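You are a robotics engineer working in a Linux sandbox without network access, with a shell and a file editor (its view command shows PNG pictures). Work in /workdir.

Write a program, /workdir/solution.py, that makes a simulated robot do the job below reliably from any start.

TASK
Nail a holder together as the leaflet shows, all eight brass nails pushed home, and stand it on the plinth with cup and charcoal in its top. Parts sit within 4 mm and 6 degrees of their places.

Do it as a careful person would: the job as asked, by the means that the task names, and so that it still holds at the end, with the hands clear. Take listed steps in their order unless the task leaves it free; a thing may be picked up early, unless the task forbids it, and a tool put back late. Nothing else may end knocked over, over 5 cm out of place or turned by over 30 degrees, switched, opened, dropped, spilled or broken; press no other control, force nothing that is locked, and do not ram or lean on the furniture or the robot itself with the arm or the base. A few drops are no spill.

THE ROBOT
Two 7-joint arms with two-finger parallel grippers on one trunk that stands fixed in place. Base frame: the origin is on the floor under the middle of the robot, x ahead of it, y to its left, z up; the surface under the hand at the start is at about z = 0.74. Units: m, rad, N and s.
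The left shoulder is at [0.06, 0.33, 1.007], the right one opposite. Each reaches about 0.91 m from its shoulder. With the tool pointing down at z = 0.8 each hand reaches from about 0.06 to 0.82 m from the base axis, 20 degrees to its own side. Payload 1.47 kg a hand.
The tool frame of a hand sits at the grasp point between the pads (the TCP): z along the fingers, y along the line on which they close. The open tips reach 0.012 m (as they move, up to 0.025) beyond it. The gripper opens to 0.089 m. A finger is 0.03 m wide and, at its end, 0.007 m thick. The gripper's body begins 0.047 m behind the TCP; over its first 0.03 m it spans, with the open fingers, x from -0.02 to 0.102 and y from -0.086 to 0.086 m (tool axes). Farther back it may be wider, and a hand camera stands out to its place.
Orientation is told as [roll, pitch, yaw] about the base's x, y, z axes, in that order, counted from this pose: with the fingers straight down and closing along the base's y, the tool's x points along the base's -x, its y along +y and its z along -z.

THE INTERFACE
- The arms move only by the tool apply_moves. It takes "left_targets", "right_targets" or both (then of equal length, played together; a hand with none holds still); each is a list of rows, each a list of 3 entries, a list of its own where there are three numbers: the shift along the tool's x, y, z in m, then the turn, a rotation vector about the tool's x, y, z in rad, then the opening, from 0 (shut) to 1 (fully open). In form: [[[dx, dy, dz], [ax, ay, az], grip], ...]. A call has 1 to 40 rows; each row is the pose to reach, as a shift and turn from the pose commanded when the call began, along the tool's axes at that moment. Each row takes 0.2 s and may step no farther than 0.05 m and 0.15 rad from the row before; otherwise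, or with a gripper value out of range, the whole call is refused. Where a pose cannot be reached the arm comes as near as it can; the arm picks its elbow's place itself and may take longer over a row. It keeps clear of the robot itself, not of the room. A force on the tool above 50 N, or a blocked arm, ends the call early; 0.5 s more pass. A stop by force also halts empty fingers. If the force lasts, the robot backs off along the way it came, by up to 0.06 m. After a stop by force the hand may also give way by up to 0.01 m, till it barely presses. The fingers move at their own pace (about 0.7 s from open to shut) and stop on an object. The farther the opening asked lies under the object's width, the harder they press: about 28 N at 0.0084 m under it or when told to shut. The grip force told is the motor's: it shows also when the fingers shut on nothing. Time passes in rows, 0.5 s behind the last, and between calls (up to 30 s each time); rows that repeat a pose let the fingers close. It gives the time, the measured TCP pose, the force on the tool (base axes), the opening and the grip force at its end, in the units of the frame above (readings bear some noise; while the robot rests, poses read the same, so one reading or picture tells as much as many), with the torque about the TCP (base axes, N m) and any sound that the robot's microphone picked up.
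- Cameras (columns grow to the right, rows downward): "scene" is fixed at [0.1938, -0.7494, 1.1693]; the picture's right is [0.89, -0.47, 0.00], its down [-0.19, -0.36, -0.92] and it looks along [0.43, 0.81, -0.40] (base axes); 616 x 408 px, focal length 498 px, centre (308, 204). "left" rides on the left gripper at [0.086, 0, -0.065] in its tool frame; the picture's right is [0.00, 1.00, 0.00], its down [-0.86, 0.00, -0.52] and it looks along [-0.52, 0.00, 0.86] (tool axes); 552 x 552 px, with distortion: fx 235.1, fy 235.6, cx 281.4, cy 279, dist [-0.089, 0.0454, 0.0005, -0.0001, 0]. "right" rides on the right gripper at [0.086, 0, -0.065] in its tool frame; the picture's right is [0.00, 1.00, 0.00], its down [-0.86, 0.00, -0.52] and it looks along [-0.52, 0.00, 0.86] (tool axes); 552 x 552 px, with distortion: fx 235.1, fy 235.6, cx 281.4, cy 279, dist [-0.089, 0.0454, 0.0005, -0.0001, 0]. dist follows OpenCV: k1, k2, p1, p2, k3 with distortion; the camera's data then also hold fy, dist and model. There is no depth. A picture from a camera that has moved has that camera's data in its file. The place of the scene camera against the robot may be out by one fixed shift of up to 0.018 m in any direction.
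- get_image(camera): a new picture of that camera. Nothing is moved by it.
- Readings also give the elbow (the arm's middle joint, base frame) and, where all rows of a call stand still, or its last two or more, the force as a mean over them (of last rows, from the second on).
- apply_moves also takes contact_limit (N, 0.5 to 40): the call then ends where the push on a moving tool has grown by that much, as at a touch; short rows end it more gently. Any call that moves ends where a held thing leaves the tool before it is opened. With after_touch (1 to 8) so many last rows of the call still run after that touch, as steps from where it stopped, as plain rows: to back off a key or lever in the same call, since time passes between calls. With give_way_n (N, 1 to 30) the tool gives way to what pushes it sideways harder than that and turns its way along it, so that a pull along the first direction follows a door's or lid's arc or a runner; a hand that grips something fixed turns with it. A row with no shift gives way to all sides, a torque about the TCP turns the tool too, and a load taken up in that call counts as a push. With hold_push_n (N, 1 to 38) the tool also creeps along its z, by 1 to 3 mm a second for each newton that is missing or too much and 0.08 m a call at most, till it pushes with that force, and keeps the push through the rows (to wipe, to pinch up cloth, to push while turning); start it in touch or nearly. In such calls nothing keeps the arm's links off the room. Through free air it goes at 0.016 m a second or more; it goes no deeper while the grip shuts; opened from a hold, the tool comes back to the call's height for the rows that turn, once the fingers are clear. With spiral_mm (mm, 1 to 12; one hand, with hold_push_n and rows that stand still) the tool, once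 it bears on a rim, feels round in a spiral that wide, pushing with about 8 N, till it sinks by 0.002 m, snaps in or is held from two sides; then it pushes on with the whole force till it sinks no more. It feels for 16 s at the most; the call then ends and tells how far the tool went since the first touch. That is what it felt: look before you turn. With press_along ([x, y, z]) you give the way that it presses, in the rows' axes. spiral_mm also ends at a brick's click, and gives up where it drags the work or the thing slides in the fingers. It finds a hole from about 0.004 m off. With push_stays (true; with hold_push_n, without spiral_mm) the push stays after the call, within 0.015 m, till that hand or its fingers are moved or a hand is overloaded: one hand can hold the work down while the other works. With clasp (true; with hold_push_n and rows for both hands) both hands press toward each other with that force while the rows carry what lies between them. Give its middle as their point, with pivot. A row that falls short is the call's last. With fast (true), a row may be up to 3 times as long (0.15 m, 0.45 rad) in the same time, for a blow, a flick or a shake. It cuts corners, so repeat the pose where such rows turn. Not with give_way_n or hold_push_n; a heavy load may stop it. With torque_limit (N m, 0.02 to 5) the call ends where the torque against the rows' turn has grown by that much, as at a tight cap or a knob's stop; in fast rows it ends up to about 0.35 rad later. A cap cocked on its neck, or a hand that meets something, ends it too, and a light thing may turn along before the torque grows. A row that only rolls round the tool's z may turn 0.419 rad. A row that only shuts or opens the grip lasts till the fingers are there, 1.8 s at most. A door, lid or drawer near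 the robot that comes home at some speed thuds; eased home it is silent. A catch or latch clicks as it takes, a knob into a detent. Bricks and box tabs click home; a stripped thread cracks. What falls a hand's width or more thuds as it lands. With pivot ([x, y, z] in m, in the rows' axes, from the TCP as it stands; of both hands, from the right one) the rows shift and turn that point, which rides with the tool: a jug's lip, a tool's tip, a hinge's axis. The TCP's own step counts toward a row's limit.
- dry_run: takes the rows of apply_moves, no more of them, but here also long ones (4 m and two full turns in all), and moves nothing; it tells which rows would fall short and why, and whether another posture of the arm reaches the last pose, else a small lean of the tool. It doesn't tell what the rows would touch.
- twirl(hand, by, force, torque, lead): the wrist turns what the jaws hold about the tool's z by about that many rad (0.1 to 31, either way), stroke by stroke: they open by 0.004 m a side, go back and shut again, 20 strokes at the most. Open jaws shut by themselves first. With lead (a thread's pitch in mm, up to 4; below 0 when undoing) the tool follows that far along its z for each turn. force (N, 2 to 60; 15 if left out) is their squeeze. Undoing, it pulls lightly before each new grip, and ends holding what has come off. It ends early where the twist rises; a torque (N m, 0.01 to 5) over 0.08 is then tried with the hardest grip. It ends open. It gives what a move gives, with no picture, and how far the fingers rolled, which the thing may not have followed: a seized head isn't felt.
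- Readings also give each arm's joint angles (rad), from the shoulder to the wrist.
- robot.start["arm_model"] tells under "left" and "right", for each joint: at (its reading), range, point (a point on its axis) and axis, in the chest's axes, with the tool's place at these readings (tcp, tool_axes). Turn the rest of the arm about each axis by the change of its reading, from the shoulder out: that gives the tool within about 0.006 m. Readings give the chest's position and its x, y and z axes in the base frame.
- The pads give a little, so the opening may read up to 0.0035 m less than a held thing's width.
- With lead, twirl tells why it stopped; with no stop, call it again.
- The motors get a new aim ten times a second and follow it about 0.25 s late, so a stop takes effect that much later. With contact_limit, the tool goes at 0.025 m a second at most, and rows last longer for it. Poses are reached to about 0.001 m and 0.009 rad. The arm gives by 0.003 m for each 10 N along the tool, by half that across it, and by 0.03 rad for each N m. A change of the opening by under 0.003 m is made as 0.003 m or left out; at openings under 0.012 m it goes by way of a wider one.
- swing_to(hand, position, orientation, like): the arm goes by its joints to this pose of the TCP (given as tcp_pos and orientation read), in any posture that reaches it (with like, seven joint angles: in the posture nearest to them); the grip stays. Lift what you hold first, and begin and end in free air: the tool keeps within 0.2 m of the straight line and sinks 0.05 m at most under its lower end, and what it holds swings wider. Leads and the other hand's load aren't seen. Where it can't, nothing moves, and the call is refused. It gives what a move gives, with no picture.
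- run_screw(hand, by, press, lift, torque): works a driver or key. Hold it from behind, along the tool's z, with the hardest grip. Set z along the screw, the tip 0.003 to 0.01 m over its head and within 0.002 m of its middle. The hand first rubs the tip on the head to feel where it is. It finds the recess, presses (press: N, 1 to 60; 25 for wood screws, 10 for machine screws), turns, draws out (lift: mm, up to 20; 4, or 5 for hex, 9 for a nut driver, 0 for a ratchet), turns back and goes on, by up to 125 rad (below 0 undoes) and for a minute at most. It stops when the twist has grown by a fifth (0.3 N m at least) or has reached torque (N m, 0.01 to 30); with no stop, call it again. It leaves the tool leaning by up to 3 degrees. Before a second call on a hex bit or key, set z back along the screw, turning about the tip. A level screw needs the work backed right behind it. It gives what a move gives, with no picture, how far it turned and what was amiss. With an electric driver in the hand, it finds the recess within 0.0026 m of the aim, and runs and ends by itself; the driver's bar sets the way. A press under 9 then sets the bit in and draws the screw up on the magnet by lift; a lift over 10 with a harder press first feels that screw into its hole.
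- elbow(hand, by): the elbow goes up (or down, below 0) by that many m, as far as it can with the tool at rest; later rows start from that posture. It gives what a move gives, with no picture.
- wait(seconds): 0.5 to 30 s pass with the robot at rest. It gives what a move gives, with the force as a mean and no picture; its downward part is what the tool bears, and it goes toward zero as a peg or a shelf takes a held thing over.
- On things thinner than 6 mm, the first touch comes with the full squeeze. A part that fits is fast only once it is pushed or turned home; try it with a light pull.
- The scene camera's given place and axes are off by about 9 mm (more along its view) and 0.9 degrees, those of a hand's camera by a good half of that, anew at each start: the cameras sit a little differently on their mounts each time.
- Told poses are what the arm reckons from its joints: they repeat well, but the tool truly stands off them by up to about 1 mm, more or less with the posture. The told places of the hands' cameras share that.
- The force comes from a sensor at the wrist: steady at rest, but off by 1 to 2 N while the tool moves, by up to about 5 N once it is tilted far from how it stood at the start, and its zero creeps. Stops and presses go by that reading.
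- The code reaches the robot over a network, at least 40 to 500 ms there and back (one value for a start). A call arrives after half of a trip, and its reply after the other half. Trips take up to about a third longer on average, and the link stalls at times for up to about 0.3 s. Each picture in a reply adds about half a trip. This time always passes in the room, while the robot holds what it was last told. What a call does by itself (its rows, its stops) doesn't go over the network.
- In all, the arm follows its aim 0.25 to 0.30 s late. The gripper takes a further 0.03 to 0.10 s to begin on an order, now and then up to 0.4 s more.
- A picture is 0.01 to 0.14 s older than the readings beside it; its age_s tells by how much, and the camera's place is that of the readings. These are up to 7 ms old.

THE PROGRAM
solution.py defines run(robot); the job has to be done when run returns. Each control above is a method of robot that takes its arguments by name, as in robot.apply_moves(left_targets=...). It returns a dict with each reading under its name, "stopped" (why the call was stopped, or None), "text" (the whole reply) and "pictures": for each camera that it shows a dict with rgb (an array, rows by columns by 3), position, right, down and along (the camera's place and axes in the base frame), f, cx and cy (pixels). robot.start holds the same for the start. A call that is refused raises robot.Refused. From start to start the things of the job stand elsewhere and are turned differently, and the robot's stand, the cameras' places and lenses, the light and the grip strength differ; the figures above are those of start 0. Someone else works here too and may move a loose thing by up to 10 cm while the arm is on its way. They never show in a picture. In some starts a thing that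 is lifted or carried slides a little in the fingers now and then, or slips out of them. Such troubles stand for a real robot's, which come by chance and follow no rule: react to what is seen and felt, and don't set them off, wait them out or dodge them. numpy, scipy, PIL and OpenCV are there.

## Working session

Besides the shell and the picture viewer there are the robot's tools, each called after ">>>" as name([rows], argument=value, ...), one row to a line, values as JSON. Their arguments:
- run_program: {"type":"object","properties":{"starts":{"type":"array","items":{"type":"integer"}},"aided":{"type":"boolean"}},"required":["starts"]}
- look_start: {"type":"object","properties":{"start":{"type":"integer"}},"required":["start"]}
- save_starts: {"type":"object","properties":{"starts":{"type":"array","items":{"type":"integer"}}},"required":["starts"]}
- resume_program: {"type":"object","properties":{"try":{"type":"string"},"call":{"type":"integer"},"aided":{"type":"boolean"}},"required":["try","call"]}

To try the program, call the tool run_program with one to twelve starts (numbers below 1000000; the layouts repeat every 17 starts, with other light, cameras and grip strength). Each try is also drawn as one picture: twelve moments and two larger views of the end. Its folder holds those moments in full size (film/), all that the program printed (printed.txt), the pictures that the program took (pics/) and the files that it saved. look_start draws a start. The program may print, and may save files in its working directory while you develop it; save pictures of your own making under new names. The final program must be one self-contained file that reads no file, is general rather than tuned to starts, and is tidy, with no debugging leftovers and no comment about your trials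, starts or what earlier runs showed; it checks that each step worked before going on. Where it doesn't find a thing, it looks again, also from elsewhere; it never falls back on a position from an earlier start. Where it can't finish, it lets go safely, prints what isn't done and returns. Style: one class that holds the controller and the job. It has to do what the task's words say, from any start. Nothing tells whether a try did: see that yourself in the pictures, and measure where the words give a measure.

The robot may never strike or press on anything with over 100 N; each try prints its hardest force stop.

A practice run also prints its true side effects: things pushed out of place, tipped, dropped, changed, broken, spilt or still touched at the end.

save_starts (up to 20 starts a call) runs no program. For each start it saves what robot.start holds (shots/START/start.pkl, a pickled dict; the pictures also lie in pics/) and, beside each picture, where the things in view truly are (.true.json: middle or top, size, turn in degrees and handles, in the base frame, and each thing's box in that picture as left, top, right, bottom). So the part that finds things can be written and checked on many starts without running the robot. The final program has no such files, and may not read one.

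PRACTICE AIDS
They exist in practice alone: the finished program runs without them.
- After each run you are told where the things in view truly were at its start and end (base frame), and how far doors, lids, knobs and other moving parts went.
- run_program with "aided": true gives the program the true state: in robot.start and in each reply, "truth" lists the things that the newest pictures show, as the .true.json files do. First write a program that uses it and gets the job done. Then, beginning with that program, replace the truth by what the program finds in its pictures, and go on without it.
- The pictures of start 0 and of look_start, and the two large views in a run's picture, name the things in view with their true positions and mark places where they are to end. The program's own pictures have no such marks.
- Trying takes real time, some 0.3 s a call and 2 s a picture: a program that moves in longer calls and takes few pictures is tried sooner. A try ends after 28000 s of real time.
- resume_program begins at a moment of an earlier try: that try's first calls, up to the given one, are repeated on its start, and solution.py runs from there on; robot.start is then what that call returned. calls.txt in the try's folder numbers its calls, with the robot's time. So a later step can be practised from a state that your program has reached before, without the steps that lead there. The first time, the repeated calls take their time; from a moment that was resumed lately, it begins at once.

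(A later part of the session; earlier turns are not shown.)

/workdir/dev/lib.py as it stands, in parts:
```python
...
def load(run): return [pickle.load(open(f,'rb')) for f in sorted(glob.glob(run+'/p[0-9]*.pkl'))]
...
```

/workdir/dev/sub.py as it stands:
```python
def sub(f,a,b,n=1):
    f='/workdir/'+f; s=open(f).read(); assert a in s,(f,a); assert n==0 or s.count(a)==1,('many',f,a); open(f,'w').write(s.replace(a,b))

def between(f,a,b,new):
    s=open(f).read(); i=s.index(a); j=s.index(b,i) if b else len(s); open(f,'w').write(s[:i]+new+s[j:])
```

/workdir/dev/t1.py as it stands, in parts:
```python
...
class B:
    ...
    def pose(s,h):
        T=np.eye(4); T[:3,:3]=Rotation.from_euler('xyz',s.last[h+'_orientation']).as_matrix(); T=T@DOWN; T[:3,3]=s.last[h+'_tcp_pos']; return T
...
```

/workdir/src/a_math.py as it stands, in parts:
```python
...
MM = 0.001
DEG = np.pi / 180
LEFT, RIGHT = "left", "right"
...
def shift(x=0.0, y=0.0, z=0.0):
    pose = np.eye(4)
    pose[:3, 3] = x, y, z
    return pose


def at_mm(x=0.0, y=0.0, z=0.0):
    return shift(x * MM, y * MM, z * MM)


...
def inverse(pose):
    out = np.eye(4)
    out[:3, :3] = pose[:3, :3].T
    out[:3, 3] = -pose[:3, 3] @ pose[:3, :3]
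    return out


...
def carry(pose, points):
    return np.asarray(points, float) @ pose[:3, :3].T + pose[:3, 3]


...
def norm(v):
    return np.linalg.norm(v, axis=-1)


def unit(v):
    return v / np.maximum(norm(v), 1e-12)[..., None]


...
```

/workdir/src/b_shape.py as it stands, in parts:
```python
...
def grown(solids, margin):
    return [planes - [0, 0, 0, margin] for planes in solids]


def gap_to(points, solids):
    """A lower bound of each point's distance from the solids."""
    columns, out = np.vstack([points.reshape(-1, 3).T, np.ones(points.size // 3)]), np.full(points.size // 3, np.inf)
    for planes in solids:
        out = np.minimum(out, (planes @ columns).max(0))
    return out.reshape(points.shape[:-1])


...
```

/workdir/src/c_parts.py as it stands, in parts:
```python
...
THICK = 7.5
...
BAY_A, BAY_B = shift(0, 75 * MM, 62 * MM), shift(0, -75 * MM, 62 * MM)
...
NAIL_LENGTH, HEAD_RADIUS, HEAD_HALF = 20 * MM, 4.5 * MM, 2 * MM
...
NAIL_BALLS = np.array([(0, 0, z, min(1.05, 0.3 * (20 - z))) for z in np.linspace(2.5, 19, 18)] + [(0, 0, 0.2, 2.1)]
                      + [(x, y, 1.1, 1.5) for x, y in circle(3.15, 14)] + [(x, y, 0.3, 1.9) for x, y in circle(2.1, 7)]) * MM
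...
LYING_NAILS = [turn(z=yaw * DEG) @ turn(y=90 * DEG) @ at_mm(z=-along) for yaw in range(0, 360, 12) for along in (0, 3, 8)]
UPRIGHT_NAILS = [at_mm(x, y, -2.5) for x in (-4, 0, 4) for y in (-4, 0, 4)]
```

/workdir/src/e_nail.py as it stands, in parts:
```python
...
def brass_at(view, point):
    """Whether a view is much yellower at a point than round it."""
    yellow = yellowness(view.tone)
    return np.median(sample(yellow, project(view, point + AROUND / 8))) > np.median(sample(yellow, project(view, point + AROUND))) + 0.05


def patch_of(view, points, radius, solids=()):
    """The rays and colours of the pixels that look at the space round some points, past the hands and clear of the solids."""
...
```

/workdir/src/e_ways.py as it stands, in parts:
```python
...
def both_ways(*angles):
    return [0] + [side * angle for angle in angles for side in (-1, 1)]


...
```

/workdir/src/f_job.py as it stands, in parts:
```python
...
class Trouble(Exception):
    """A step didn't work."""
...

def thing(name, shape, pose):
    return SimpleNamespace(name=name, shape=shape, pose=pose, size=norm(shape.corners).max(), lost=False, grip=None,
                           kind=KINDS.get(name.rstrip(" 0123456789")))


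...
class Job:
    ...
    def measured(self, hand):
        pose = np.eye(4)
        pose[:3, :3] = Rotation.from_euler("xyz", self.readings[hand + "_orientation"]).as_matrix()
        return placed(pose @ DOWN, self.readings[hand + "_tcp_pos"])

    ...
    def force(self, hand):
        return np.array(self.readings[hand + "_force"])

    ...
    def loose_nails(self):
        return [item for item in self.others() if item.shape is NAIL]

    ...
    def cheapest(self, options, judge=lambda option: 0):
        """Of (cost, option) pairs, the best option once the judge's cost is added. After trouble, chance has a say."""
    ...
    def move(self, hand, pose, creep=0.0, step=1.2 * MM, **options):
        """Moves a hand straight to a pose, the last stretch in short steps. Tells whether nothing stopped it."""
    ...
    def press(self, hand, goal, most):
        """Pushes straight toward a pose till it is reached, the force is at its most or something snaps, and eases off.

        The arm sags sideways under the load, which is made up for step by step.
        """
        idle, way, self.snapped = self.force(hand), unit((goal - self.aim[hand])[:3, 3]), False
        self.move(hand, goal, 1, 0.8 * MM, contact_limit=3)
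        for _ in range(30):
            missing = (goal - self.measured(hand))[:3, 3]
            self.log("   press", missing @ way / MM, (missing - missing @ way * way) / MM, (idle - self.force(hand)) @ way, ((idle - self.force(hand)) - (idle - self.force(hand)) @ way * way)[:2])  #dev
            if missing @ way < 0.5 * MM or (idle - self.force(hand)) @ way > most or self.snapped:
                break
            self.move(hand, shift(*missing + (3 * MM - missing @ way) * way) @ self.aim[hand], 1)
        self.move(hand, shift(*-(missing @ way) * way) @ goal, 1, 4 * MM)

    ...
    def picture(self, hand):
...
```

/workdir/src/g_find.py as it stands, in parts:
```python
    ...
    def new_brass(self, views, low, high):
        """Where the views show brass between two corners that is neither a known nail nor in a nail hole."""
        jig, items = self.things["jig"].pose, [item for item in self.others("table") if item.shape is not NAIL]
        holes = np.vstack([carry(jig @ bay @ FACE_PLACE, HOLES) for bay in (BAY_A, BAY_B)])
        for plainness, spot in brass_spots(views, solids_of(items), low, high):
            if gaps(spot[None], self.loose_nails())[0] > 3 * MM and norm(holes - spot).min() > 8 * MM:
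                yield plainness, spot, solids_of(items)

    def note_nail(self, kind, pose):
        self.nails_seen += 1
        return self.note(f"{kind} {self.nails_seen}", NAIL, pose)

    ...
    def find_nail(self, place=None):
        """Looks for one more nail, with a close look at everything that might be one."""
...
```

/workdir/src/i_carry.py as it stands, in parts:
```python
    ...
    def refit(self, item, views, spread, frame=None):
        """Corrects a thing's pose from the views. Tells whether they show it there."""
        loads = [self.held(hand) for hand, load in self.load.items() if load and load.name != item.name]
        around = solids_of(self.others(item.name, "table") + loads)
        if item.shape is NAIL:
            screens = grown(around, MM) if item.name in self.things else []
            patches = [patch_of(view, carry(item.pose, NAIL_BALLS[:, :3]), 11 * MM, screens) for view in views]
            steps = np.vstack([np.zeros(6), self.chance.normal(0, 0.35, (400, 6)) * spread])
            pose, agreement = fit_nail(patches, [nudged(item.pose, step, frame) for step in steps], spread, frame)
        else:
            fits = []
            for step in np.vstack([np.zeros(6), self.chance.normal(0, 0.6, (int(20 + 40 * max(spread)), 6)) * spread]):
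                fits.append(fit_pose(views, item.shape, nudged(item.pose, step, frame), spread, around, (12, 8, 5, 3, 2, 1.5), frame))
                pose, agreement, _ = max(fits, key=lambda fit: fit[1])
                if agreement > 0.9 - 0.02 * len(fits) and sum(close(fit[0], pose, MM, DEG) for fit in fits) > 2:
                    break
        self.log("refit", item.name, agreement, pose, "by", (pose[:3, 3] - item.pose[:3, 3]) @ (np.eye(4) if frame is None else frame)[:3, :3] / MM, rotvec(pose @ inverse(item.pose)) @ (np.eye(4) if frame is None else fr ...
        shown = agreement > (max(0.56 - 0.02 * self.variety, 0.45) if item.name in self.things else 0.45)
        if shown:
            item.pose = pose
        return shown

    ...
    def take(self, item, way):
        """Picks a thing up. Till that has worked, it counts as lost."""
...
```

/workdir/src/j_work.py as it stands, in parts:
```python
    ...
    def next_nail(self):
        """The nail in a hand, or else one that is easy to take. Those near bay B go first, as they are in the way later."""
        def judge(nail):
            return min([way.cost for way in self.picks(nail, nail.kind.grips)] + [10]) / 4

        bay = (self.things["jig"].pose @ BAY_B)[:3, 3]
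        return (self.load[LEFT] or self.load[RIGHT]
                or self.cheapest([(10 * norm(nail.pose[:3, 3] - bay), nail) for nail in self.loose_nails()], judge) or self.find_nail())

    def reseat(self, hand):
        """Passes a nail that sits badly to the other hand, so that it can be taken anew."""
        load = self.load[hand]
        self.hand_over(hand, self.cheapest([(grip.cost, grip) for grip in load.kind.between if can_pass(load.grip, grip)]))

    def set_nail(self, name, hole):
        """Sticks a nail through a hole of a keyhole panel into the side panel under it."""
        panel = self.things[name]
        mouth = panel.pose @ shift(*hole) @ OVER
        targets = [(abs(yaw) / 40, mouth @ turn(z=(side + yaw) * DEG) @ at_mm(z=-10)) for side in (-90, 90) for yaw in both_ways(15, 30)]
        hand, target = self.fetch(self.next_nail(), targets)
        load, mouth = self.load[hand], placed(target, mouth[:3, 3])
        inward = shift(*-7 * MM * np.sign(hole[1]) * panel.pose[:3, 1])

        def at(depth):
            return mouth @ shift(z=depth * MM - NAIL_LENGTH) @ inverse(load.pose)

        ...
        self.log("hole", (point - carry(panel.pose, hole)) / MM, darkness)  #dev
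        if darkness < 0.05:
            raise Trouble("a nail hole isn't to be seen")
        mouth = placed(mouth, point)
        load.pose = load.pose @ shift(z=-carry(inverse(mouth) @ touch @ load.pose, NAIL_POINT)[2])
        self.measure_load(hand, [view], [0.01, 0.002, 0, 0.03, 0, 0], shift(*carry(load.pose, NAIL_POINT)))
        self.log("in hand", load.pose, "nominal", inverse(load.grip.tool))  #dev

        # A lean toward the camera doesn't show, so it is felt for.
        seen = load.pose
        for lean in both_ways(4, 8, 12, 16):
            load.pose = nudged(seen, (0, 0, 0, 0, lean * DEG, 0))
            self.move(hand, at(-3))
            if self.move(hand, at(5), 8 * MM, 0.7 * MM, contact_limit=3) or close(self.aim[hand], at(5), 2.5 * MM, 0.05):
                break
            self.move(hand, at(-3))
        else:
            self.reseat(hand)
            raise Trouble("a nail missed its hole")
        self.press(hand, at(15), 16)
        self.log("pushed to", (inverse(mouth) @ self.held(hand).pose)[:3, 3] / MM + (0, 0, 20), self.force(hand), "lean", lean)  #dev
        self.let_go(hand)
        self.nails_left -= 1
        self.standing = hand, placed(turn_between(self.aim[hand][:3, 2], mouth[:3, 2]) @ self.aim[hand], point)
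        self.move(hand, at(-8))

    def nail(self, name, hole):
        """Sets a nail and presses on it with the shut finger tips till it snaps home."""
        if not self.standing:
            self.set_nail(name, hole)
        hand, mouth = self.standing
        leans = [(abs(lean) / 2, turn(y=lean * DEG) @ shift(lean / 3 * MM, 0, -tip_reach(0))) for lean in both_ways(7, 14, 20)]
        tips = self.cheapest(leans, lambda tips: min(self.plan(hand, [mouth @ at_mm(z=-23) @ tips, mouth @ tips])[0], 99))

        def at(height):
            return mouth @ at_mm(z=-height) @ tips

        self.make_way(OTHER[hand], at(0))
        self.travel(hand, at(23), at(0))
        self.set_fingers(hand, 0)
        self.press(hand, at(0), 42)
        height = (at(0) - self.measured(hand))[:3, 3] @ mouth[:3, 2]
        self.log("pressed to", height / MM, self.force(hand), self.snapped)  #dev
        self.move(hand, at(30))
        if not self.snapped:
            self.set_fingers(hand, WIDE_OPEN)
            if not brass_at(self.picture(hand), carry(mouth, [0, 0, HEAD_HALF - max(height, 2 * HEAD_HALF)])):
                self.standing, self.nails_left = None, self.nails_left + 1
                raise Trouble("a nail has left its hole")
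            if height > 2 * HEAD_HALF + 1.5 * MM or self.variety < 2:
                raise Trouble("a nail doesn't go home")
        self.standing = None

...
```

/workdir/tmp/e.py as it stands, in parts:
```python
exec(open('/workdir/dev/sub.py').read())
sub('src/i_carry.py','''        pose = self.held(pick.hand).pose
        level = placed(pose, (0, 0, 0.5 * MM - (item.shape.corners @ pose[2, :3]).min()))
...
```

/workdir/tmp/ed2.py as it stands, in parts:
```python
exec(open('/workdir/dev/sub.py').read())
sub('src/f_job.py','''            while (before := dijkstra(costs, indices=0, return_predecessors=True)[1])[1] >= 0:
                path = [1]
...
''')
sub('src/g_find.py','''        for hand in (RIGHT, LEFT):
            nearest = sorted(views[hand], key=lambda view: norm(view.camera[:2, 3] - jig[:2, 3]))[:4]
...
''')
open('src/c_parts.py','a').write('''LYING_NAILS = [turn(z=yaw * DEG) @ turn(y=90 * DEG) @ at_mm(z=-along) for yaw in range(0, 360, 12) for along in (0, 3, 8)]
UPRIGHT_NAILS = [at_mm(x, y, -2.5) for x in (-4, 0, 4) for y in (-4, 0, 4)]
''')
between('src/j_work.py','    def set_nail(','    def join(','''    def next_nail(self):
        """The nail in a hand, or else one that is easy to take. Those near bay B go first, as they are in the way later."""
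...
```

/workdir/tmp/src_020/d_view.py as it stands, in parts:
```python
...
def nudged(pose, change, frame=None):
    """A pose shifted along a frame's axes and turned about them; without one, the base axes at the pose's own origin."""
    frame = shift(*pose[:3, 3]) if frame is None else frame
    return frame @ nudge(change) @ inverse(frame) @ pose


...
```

View /workdir/tmp/m.png

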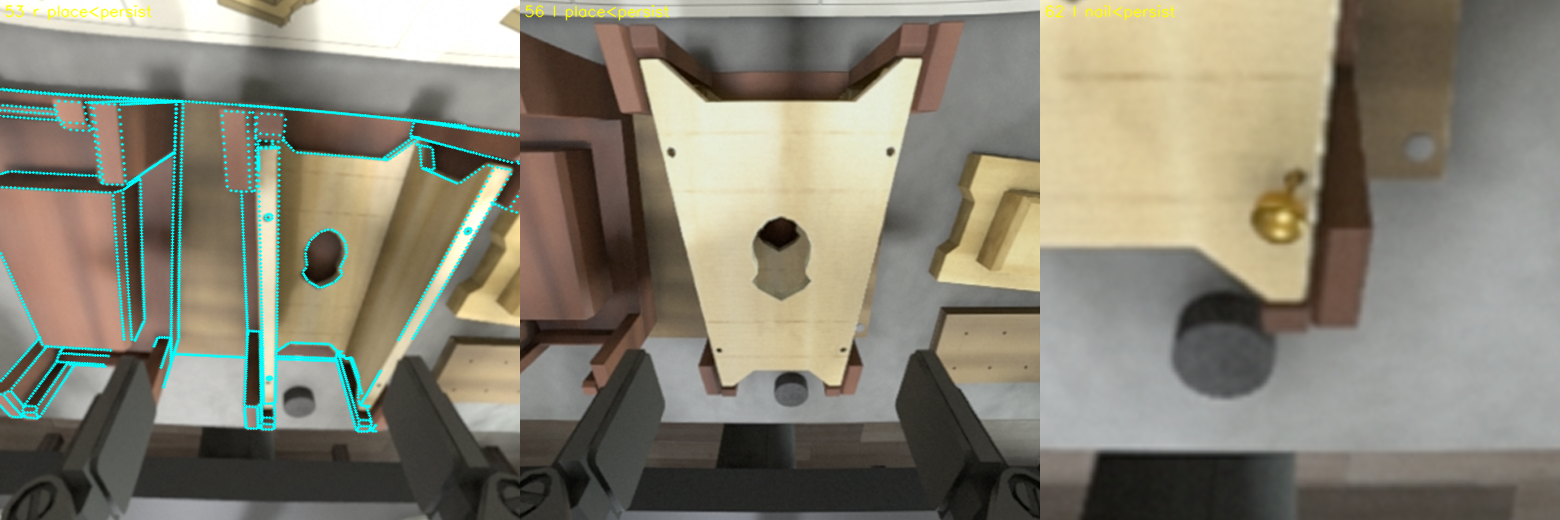

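```bash
cd /workdir && python3 - <<'E'
exec(open('/workdir/dev/sub.py').read())
sub('src/f_job.py','''        idle, way, self.snapped = self.force(hand), unit((goal - self.aim[hand])[:3, 3]), False
''','''        idle, way = self.force(hand), unit((goal - self.aim[hand])[:3, 3])
''')
sub('src/f_job.py','''        """Pushes straight toward a pose till it is reached, the force is at its most or something snaps, and eases off.
''','''        """Pushes straight toward a pose till it is reached or the force is at its most, which is less after a snap, and eases off.
''')
sub('src/f_job.py','''@ way > most or self.snapped:''','''@ way > (10 if self.snapped else most):''')
between('src/j_work.py','''        # A lean toward the camera''','''        self.press(hand, at(15), 16)''','''        # Neither a lean toward the camera nor the hole in the side panel shows, so these are felt for.
        self.snapped = False
        try:
            load.pose = self.peck(hand, [(mouth, nudged(load.pose, (0, 0, 0, 0, lean * DEG, 0))) for lean in both_ways(4, 8, 12, 16)], 0)[1]
            mouth = self.peck(hand, [(shift(*panel.pose[:3, :2] @ offset) @ mouth, load.pose) for offset in SPIRAL], THICK)[0]
        except Missed:
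            self.move(hand, at(-10), contact_limit=15)
            self.reseat(hand)
            raise
''')
sub('src/j_work.py','''@ self.aim[hand], point)''','''@ self.aim[hand], mouth[:3, 3])''')
sub('src/j_work.py','''    def set_nail(self''','''    def peck(self, hand, guesses, depth):
        """Tries guesses of a mouth's pose and of the nail's pose in the hand. Gives the first that lets the point pass a depth in mm."""
        for mouth, nail in guesses:
            start, goal = (mouth @ shift(z=(depth + more) * MM - NAIL_LENGTH) @ inverse(nail) for more in (-2.5, 5))
            self.move(hand, start)
            self.move(hand, goal, 1, 0.7 * MM, contact_limit=3)
            self.log("peck", depth, (inverse(goal) @ self.measured(hand))[:3, 3] / MM)  #dev
            if (goal - self.measured(hand))[:3, 3] @ mouth[:3, 2] < 3.2 * MM:
                return mouth, nail
            self.move(hand, start)
        raise Missed("a nail missed its hole")

    def set_nail(self''')
between('src/j_work.py','''            if not brass_at(''','''            if height > 2''','''            if height > 9.5 * MM or not brass_at(self.picture(hand), carry(mouth, [0, 0, HEAD_HALF - max(height, 2 * HEAD_HALF)])):
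                self.standing, self.nails_left = None, self.nails_left + 1
                self.note_nail("fallen nail", mouth @ at_mm(z=-10))
                raise Trouble("a nail is loose")
''')
sub('src/j_work.py','''        """The nail in a hand, or else one that is easy to take. Those near bay B go first, as they are in the way later."""''',
'''        """The nail in a hand, or else one that is easy to take. Those on the work or near bay B go first, as they are in the way."""''')
sub('src/j_work.py','''        return (self.load[LEFT] or self.load[RIGHT]
                or self.cheapest([(10 * norm(nail.pose[:3, 3] - bay), nail) for nail in self.loose_nails()], judge) or self.find_nail())
''','''        options = [(10 * norm(nail.pose[:3, 3] - bay) - 50 * nail.pose[2, 3], nail) for nail in self.loose_nails()]
        return self.load[LEFT] or self.load[RIGHT] or self.cheapest(options, judge) or self.find_nail()
''')
sub('src/f_job.py','''def thing(name''','''class Missed(Trouble):
    """A nail didn't find its hole."""


def thing(name''')
sub('src/c_parts.py','''UPRIGHT_NAILS =''','''SPIRAL = [np.sqrt(k) * MM * np.array([0.8 * np.cos(2.4 * k - 2.4), 0.5 * np.sin(2.4 * k - 2.4)]) for k in (0, *range(1, 15))]
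UPRIGHT_NAILS =''')
sub('src/c_parts.py','for k in (0, *range(1, 15))]','for k in range(15)]')
sub('src/i_carry.py','''            screens = grown(around, MM) if item.name in self.things else []
            patches = [patch_of(view, carry(item.pose, NAIL_BALLS[:, :3]), 11 * MM, screens) for view in views]
''','''            balls = carry(item.pose, NAIL_BALLS[:, :3])
            screens = [planes for planes in around if item.name in self.things and gap_to(balls - (0, 0, 6 * MM), [planes]).min() > 0]
            patches = [patch_of(view, balls, 11 * MM, grown(screens, MM)) for view in views]
''')
sub('src/g_find.py','''that is neither a known nail nor in a nail hole."""''','''that isn't a known nail, loose or driven."""''')
sub('src/g_find.py','''for bay in (BAY_A, BAY_B)])
''','''for bay in (BAY_A, BAY_B)])[:-self.nails_left]
''')
sub('src/g_find.py','''norm(holes - spot).min() > 8 * MM''','''(norm(holes - spot) > 8 * MM).all()''')
E
dev/G 026_start24 570 800 165 | grep -v "  press\|push?" | cut -c1-165; dev/L 026_start24 586 597 200 | grep "move\|swing\|pic"
```

```text
#576 1260s pressed to 3.94 [-0.2 -0.8 2] True
#577 1261s === STEP 
#577 1261s === STEP stand the holder on the plinth
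#577 1261s fetch holder right 1.1 g9 right 1.8 g9
#581 1271s refit holder 0.62 <[484.3 -55 801.2] [0.3 -0.3 -0.1]> by[0.47 0.04 -0.03] [-0.03 0.00 -0.10] 17
#591 1296s refit holder 0.64 <[553.5 -366.9 872.1] [-3.4 -84.7 -52.2]> by[-3.31 0.61 0.83] [-0.03 -5.49 -0.32] 27
#591 1296s refit plinth 0.71 <[553.8 -365.7 738.6] [-0.1 0 125.2]> by[-0.34 0.95 -0.76] [0.06 -0.10 0.52] 10
#597 1313s refit plinth 0.44 <[550.1 -369.4 739.8] [-0.1 -0 127.7]> by[-3.71 -3.65 1.17] [0.03 0.04 2.50] 23
#597 1313s sits holder 0.15 <[-0.2 -0.5 -0.1] [0.1 -0 0.2]>
#597 1313s refit holder 0.27 <[548.2 -360.5 845.2] [174.3 -86.2 130.8]> by[-4.98 5.65 10.23] [-2.79 -2.55 -0.13] 25
#597 1313s TROUBLE the holder isn't where it was 
#610 1336s found holder 0.27 <[419.7 -201.5 843.3] [159.3 38.5 146.2]> [0.18 0 0 0 0 0 0 0.18 0.18 0.22 0 0.23 0.25 0.24 0.2 0.11 0.12 0.28 0.16 0.21 0.24 0.2 0.04 0
#648 1421s found holder 0.24 <[241.2 351.8 793.1] [-118.1 -5.9 -90.5]> [0.15 0 0 0 0 0 0 0.14 0.15 0.14 0.15 0.09 0.19 0.11 0.14 0.12 0.13 0.11 0.24 0.1 0.15 0.17 0.
#648 1421s TROUBLE the holder isn't to be seen 
#658 1464s found holder 0.24 <[371.4 -408.7 841.7] [153.1 39.2 -166.4]> [0.15 0 0 0 0 0 0 0.16 0 0.22 0 0.14 0.01 0.2 0.18 0.14 0.14 0.23 0.25 0.18 0.13 0.15 0.19 0.
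#695 1562s found holder 0.69 <[634.6 -367.9 786.5] [10.4 -4.1 70.6]> [0.14 0 0 0 0 0 0 0.14 0.7 0.7 0.22 0.2 0.16 0.21 0.22 0.22 0.16 0.15 0.21 0.15 0.21 0.2 0.18 0.
#695 1562s fetch holder right 1.1 g9 right 1.8 g9
#698 1597s refit holder 0.71 <[635 -368.4 786.4] [10.3 -4.1 70.4]> by[0.43 -0.48 -0.11] [-0.02 -0.12 -0.16] 10
#708 1619s refit holder 0.65 <[552.9 -366.9 871.8] [-3.9 -83.8 -51.2]> by[-3.48 0.90 1.03] [-0.41 -6.19 -0.47] 24
#708 1619s refit plinth 0.49 <[560.2 -378.1 738.5] [-0 0.1 121.7]> by[6.42 -12.36 -0.10] [-0.08 0.08 -3.49] 25
#708 1619s TROUBLE the plinth isn't where it was 
#715 1633s refit holder 0.64 <[419.8 -324.7 941.3] [-0.8 -13.1 -89.3]> by[-0.21 -0.77 0.95] [-0.35 -0.70 0.12] 53
#715 1633s aside holder right 0 276
#732 1674s found plinth 0.83 <[535.3 -339.5 739.6] [-0 -0 124.6]> [0.3 0.84 0.33 0 0 0.37 0.13 0.29 0.8 0.8 0.8 0.8 0.8 0.8 0.8 0.8 0.8 0.8 0.8 0.19 0.8 0.11 0.12 0.
#742 1707s found holder 0.76 <[494 -219.1 785.3] [-0.2 -9.3 -44.9]> [0.43 0 0 0 0 0 0 0.76 0.76 0.76 0.76 0.76 0.76 0.76 0.76 0.19 0.76 0.2 0.13 0.12 0.76 0.13 0.19 
#742 1707s fetch holder right 0.2 g56 right 0.0 g56
#745 1743s refit holder 0.72 <[494.2 -219 785.2] [-0.2 -9.3 -44.8]> by[0.17 0.11 -0.10] [-0.00 -0.02 0.09] 9
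#748 1750s TROUBLE the right hand met something 
#760 1768s found holder 0.73 <[493.9 -219 785.2] [-0.2 -9.3 -45]> [0.74 0 0 0 0 0 0 0.71 0.7 0.7 0.27 0.7 0.39 0.14 0.7 0.24 0.06 0.03 0.01 0.7 0.22 0.33 0.03 0.11 0
#760 1768s fetch holder right 0.2 g57 right 0.0 g57
#764 1796s refit holder 0.68 <[493.6 -219.3 784.8] [-0.2 -9.3 -45.1]> by[-0.31 -0.35 -0.43] [0.01 0.02 -0.09] 11
#767 1804s TROUBLE the right hand met something 
#780 1823s found holder 0.78 <[493.6 -219.1 785.1] [-0.2 -9.3 -45.1]> [0.78 0 0 0 0 0 0 0.75 0.75 0.11 0.22 0.23 0.13 0.75 0.01 0.22 0.19 0.19 0.14 0.1 0.2 0.03 0.1 
#780 1823s fetch holder right 0.2 g57 right 0.0 g57
#783 1850s refit holder 0.70 <[493.6 -219 784.7] [-0.2 -9.2 -45.3]> by[-0.02 0.08 -0.40] [-0.03 0.07 -0.12] 13
#786 1858s TROUBLE the right hand met something 
#586 1286s move r <[463.3 -55.3 935.9] [-0.3 -19.8 179.8]> e [0 -0.2 -0.7] F [1.1 -0.8 -3] w 82 28.3
#587 1290s swing r <[470.2 -164.6 946] [26.5 -1.8 151.6]> e [-0.4 0 -0.1] F [0.2 0.7 -1.7] w 82 28.2 q [0.8 0.3 -0.3 1.8 -0.1 1.5 1]
#588 1293s swing r <[476.1 -279.5 893] [32 41.8 150.2]> e [0.2 0.4 -0.2] F [-2.1 2 -0.6] w 82 28.2 q [1.9 0.7 -1.5 2.4 -0.2 0.8 1.3]
#589 1294s swing r <[539.9 -346 869.9] [0.9 69.9 125.3]> e [0.1 -0.1 -0.4] F [-3.4 2.4 0] w 82 27.8 q [1.7 1.2 -1.4 2.5 -0.3 0.2 1.8]
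#590 1296s move r <[540 -346.1 854.8] [-0 70.2 124.4]> e [0.2 -0.2 -0.5] F [-3.6 2.3 0.1] w 82 27.7
#591 1296s pic 79 r place<persist
#592 1299s move r <[540.8 -347 850.9] [-1.8 75.5 123.4]> e [-0.1 -0.5 0.3] F [-3.9 2.3 0] w 82 27.7
#593 1304s move r <[541.5 -346.7 813] [-1.9 75.6 123.1]> e [0.6 -0.2 4.9] F [-4 2.3 1.9] w 81.5 27.6 stopped in row 13 (right hand): CONTACT
#594 1305s move r <[541.6 -346.7 813] [-1.9 75.6 123.1]> e [0.7 -0.2 0] F [-4 2.2 1.9] w 81.5 28.1
#595 1306s move r <[541.6 -346.7 813] [-1.9 75.6 123.1]> e [0.7 -0.2 0] F [-3.9 2.4 1.7] w 88.7 0
#596 1313s move r <[541 -346.6 957.8] [-1.9 75.5 123.1]> e [0.1 -0.1 -0.2] F [-3.8 2.3 -0.2] w 89.2 0.1
#597 1313s pic 80 r place<persist
```

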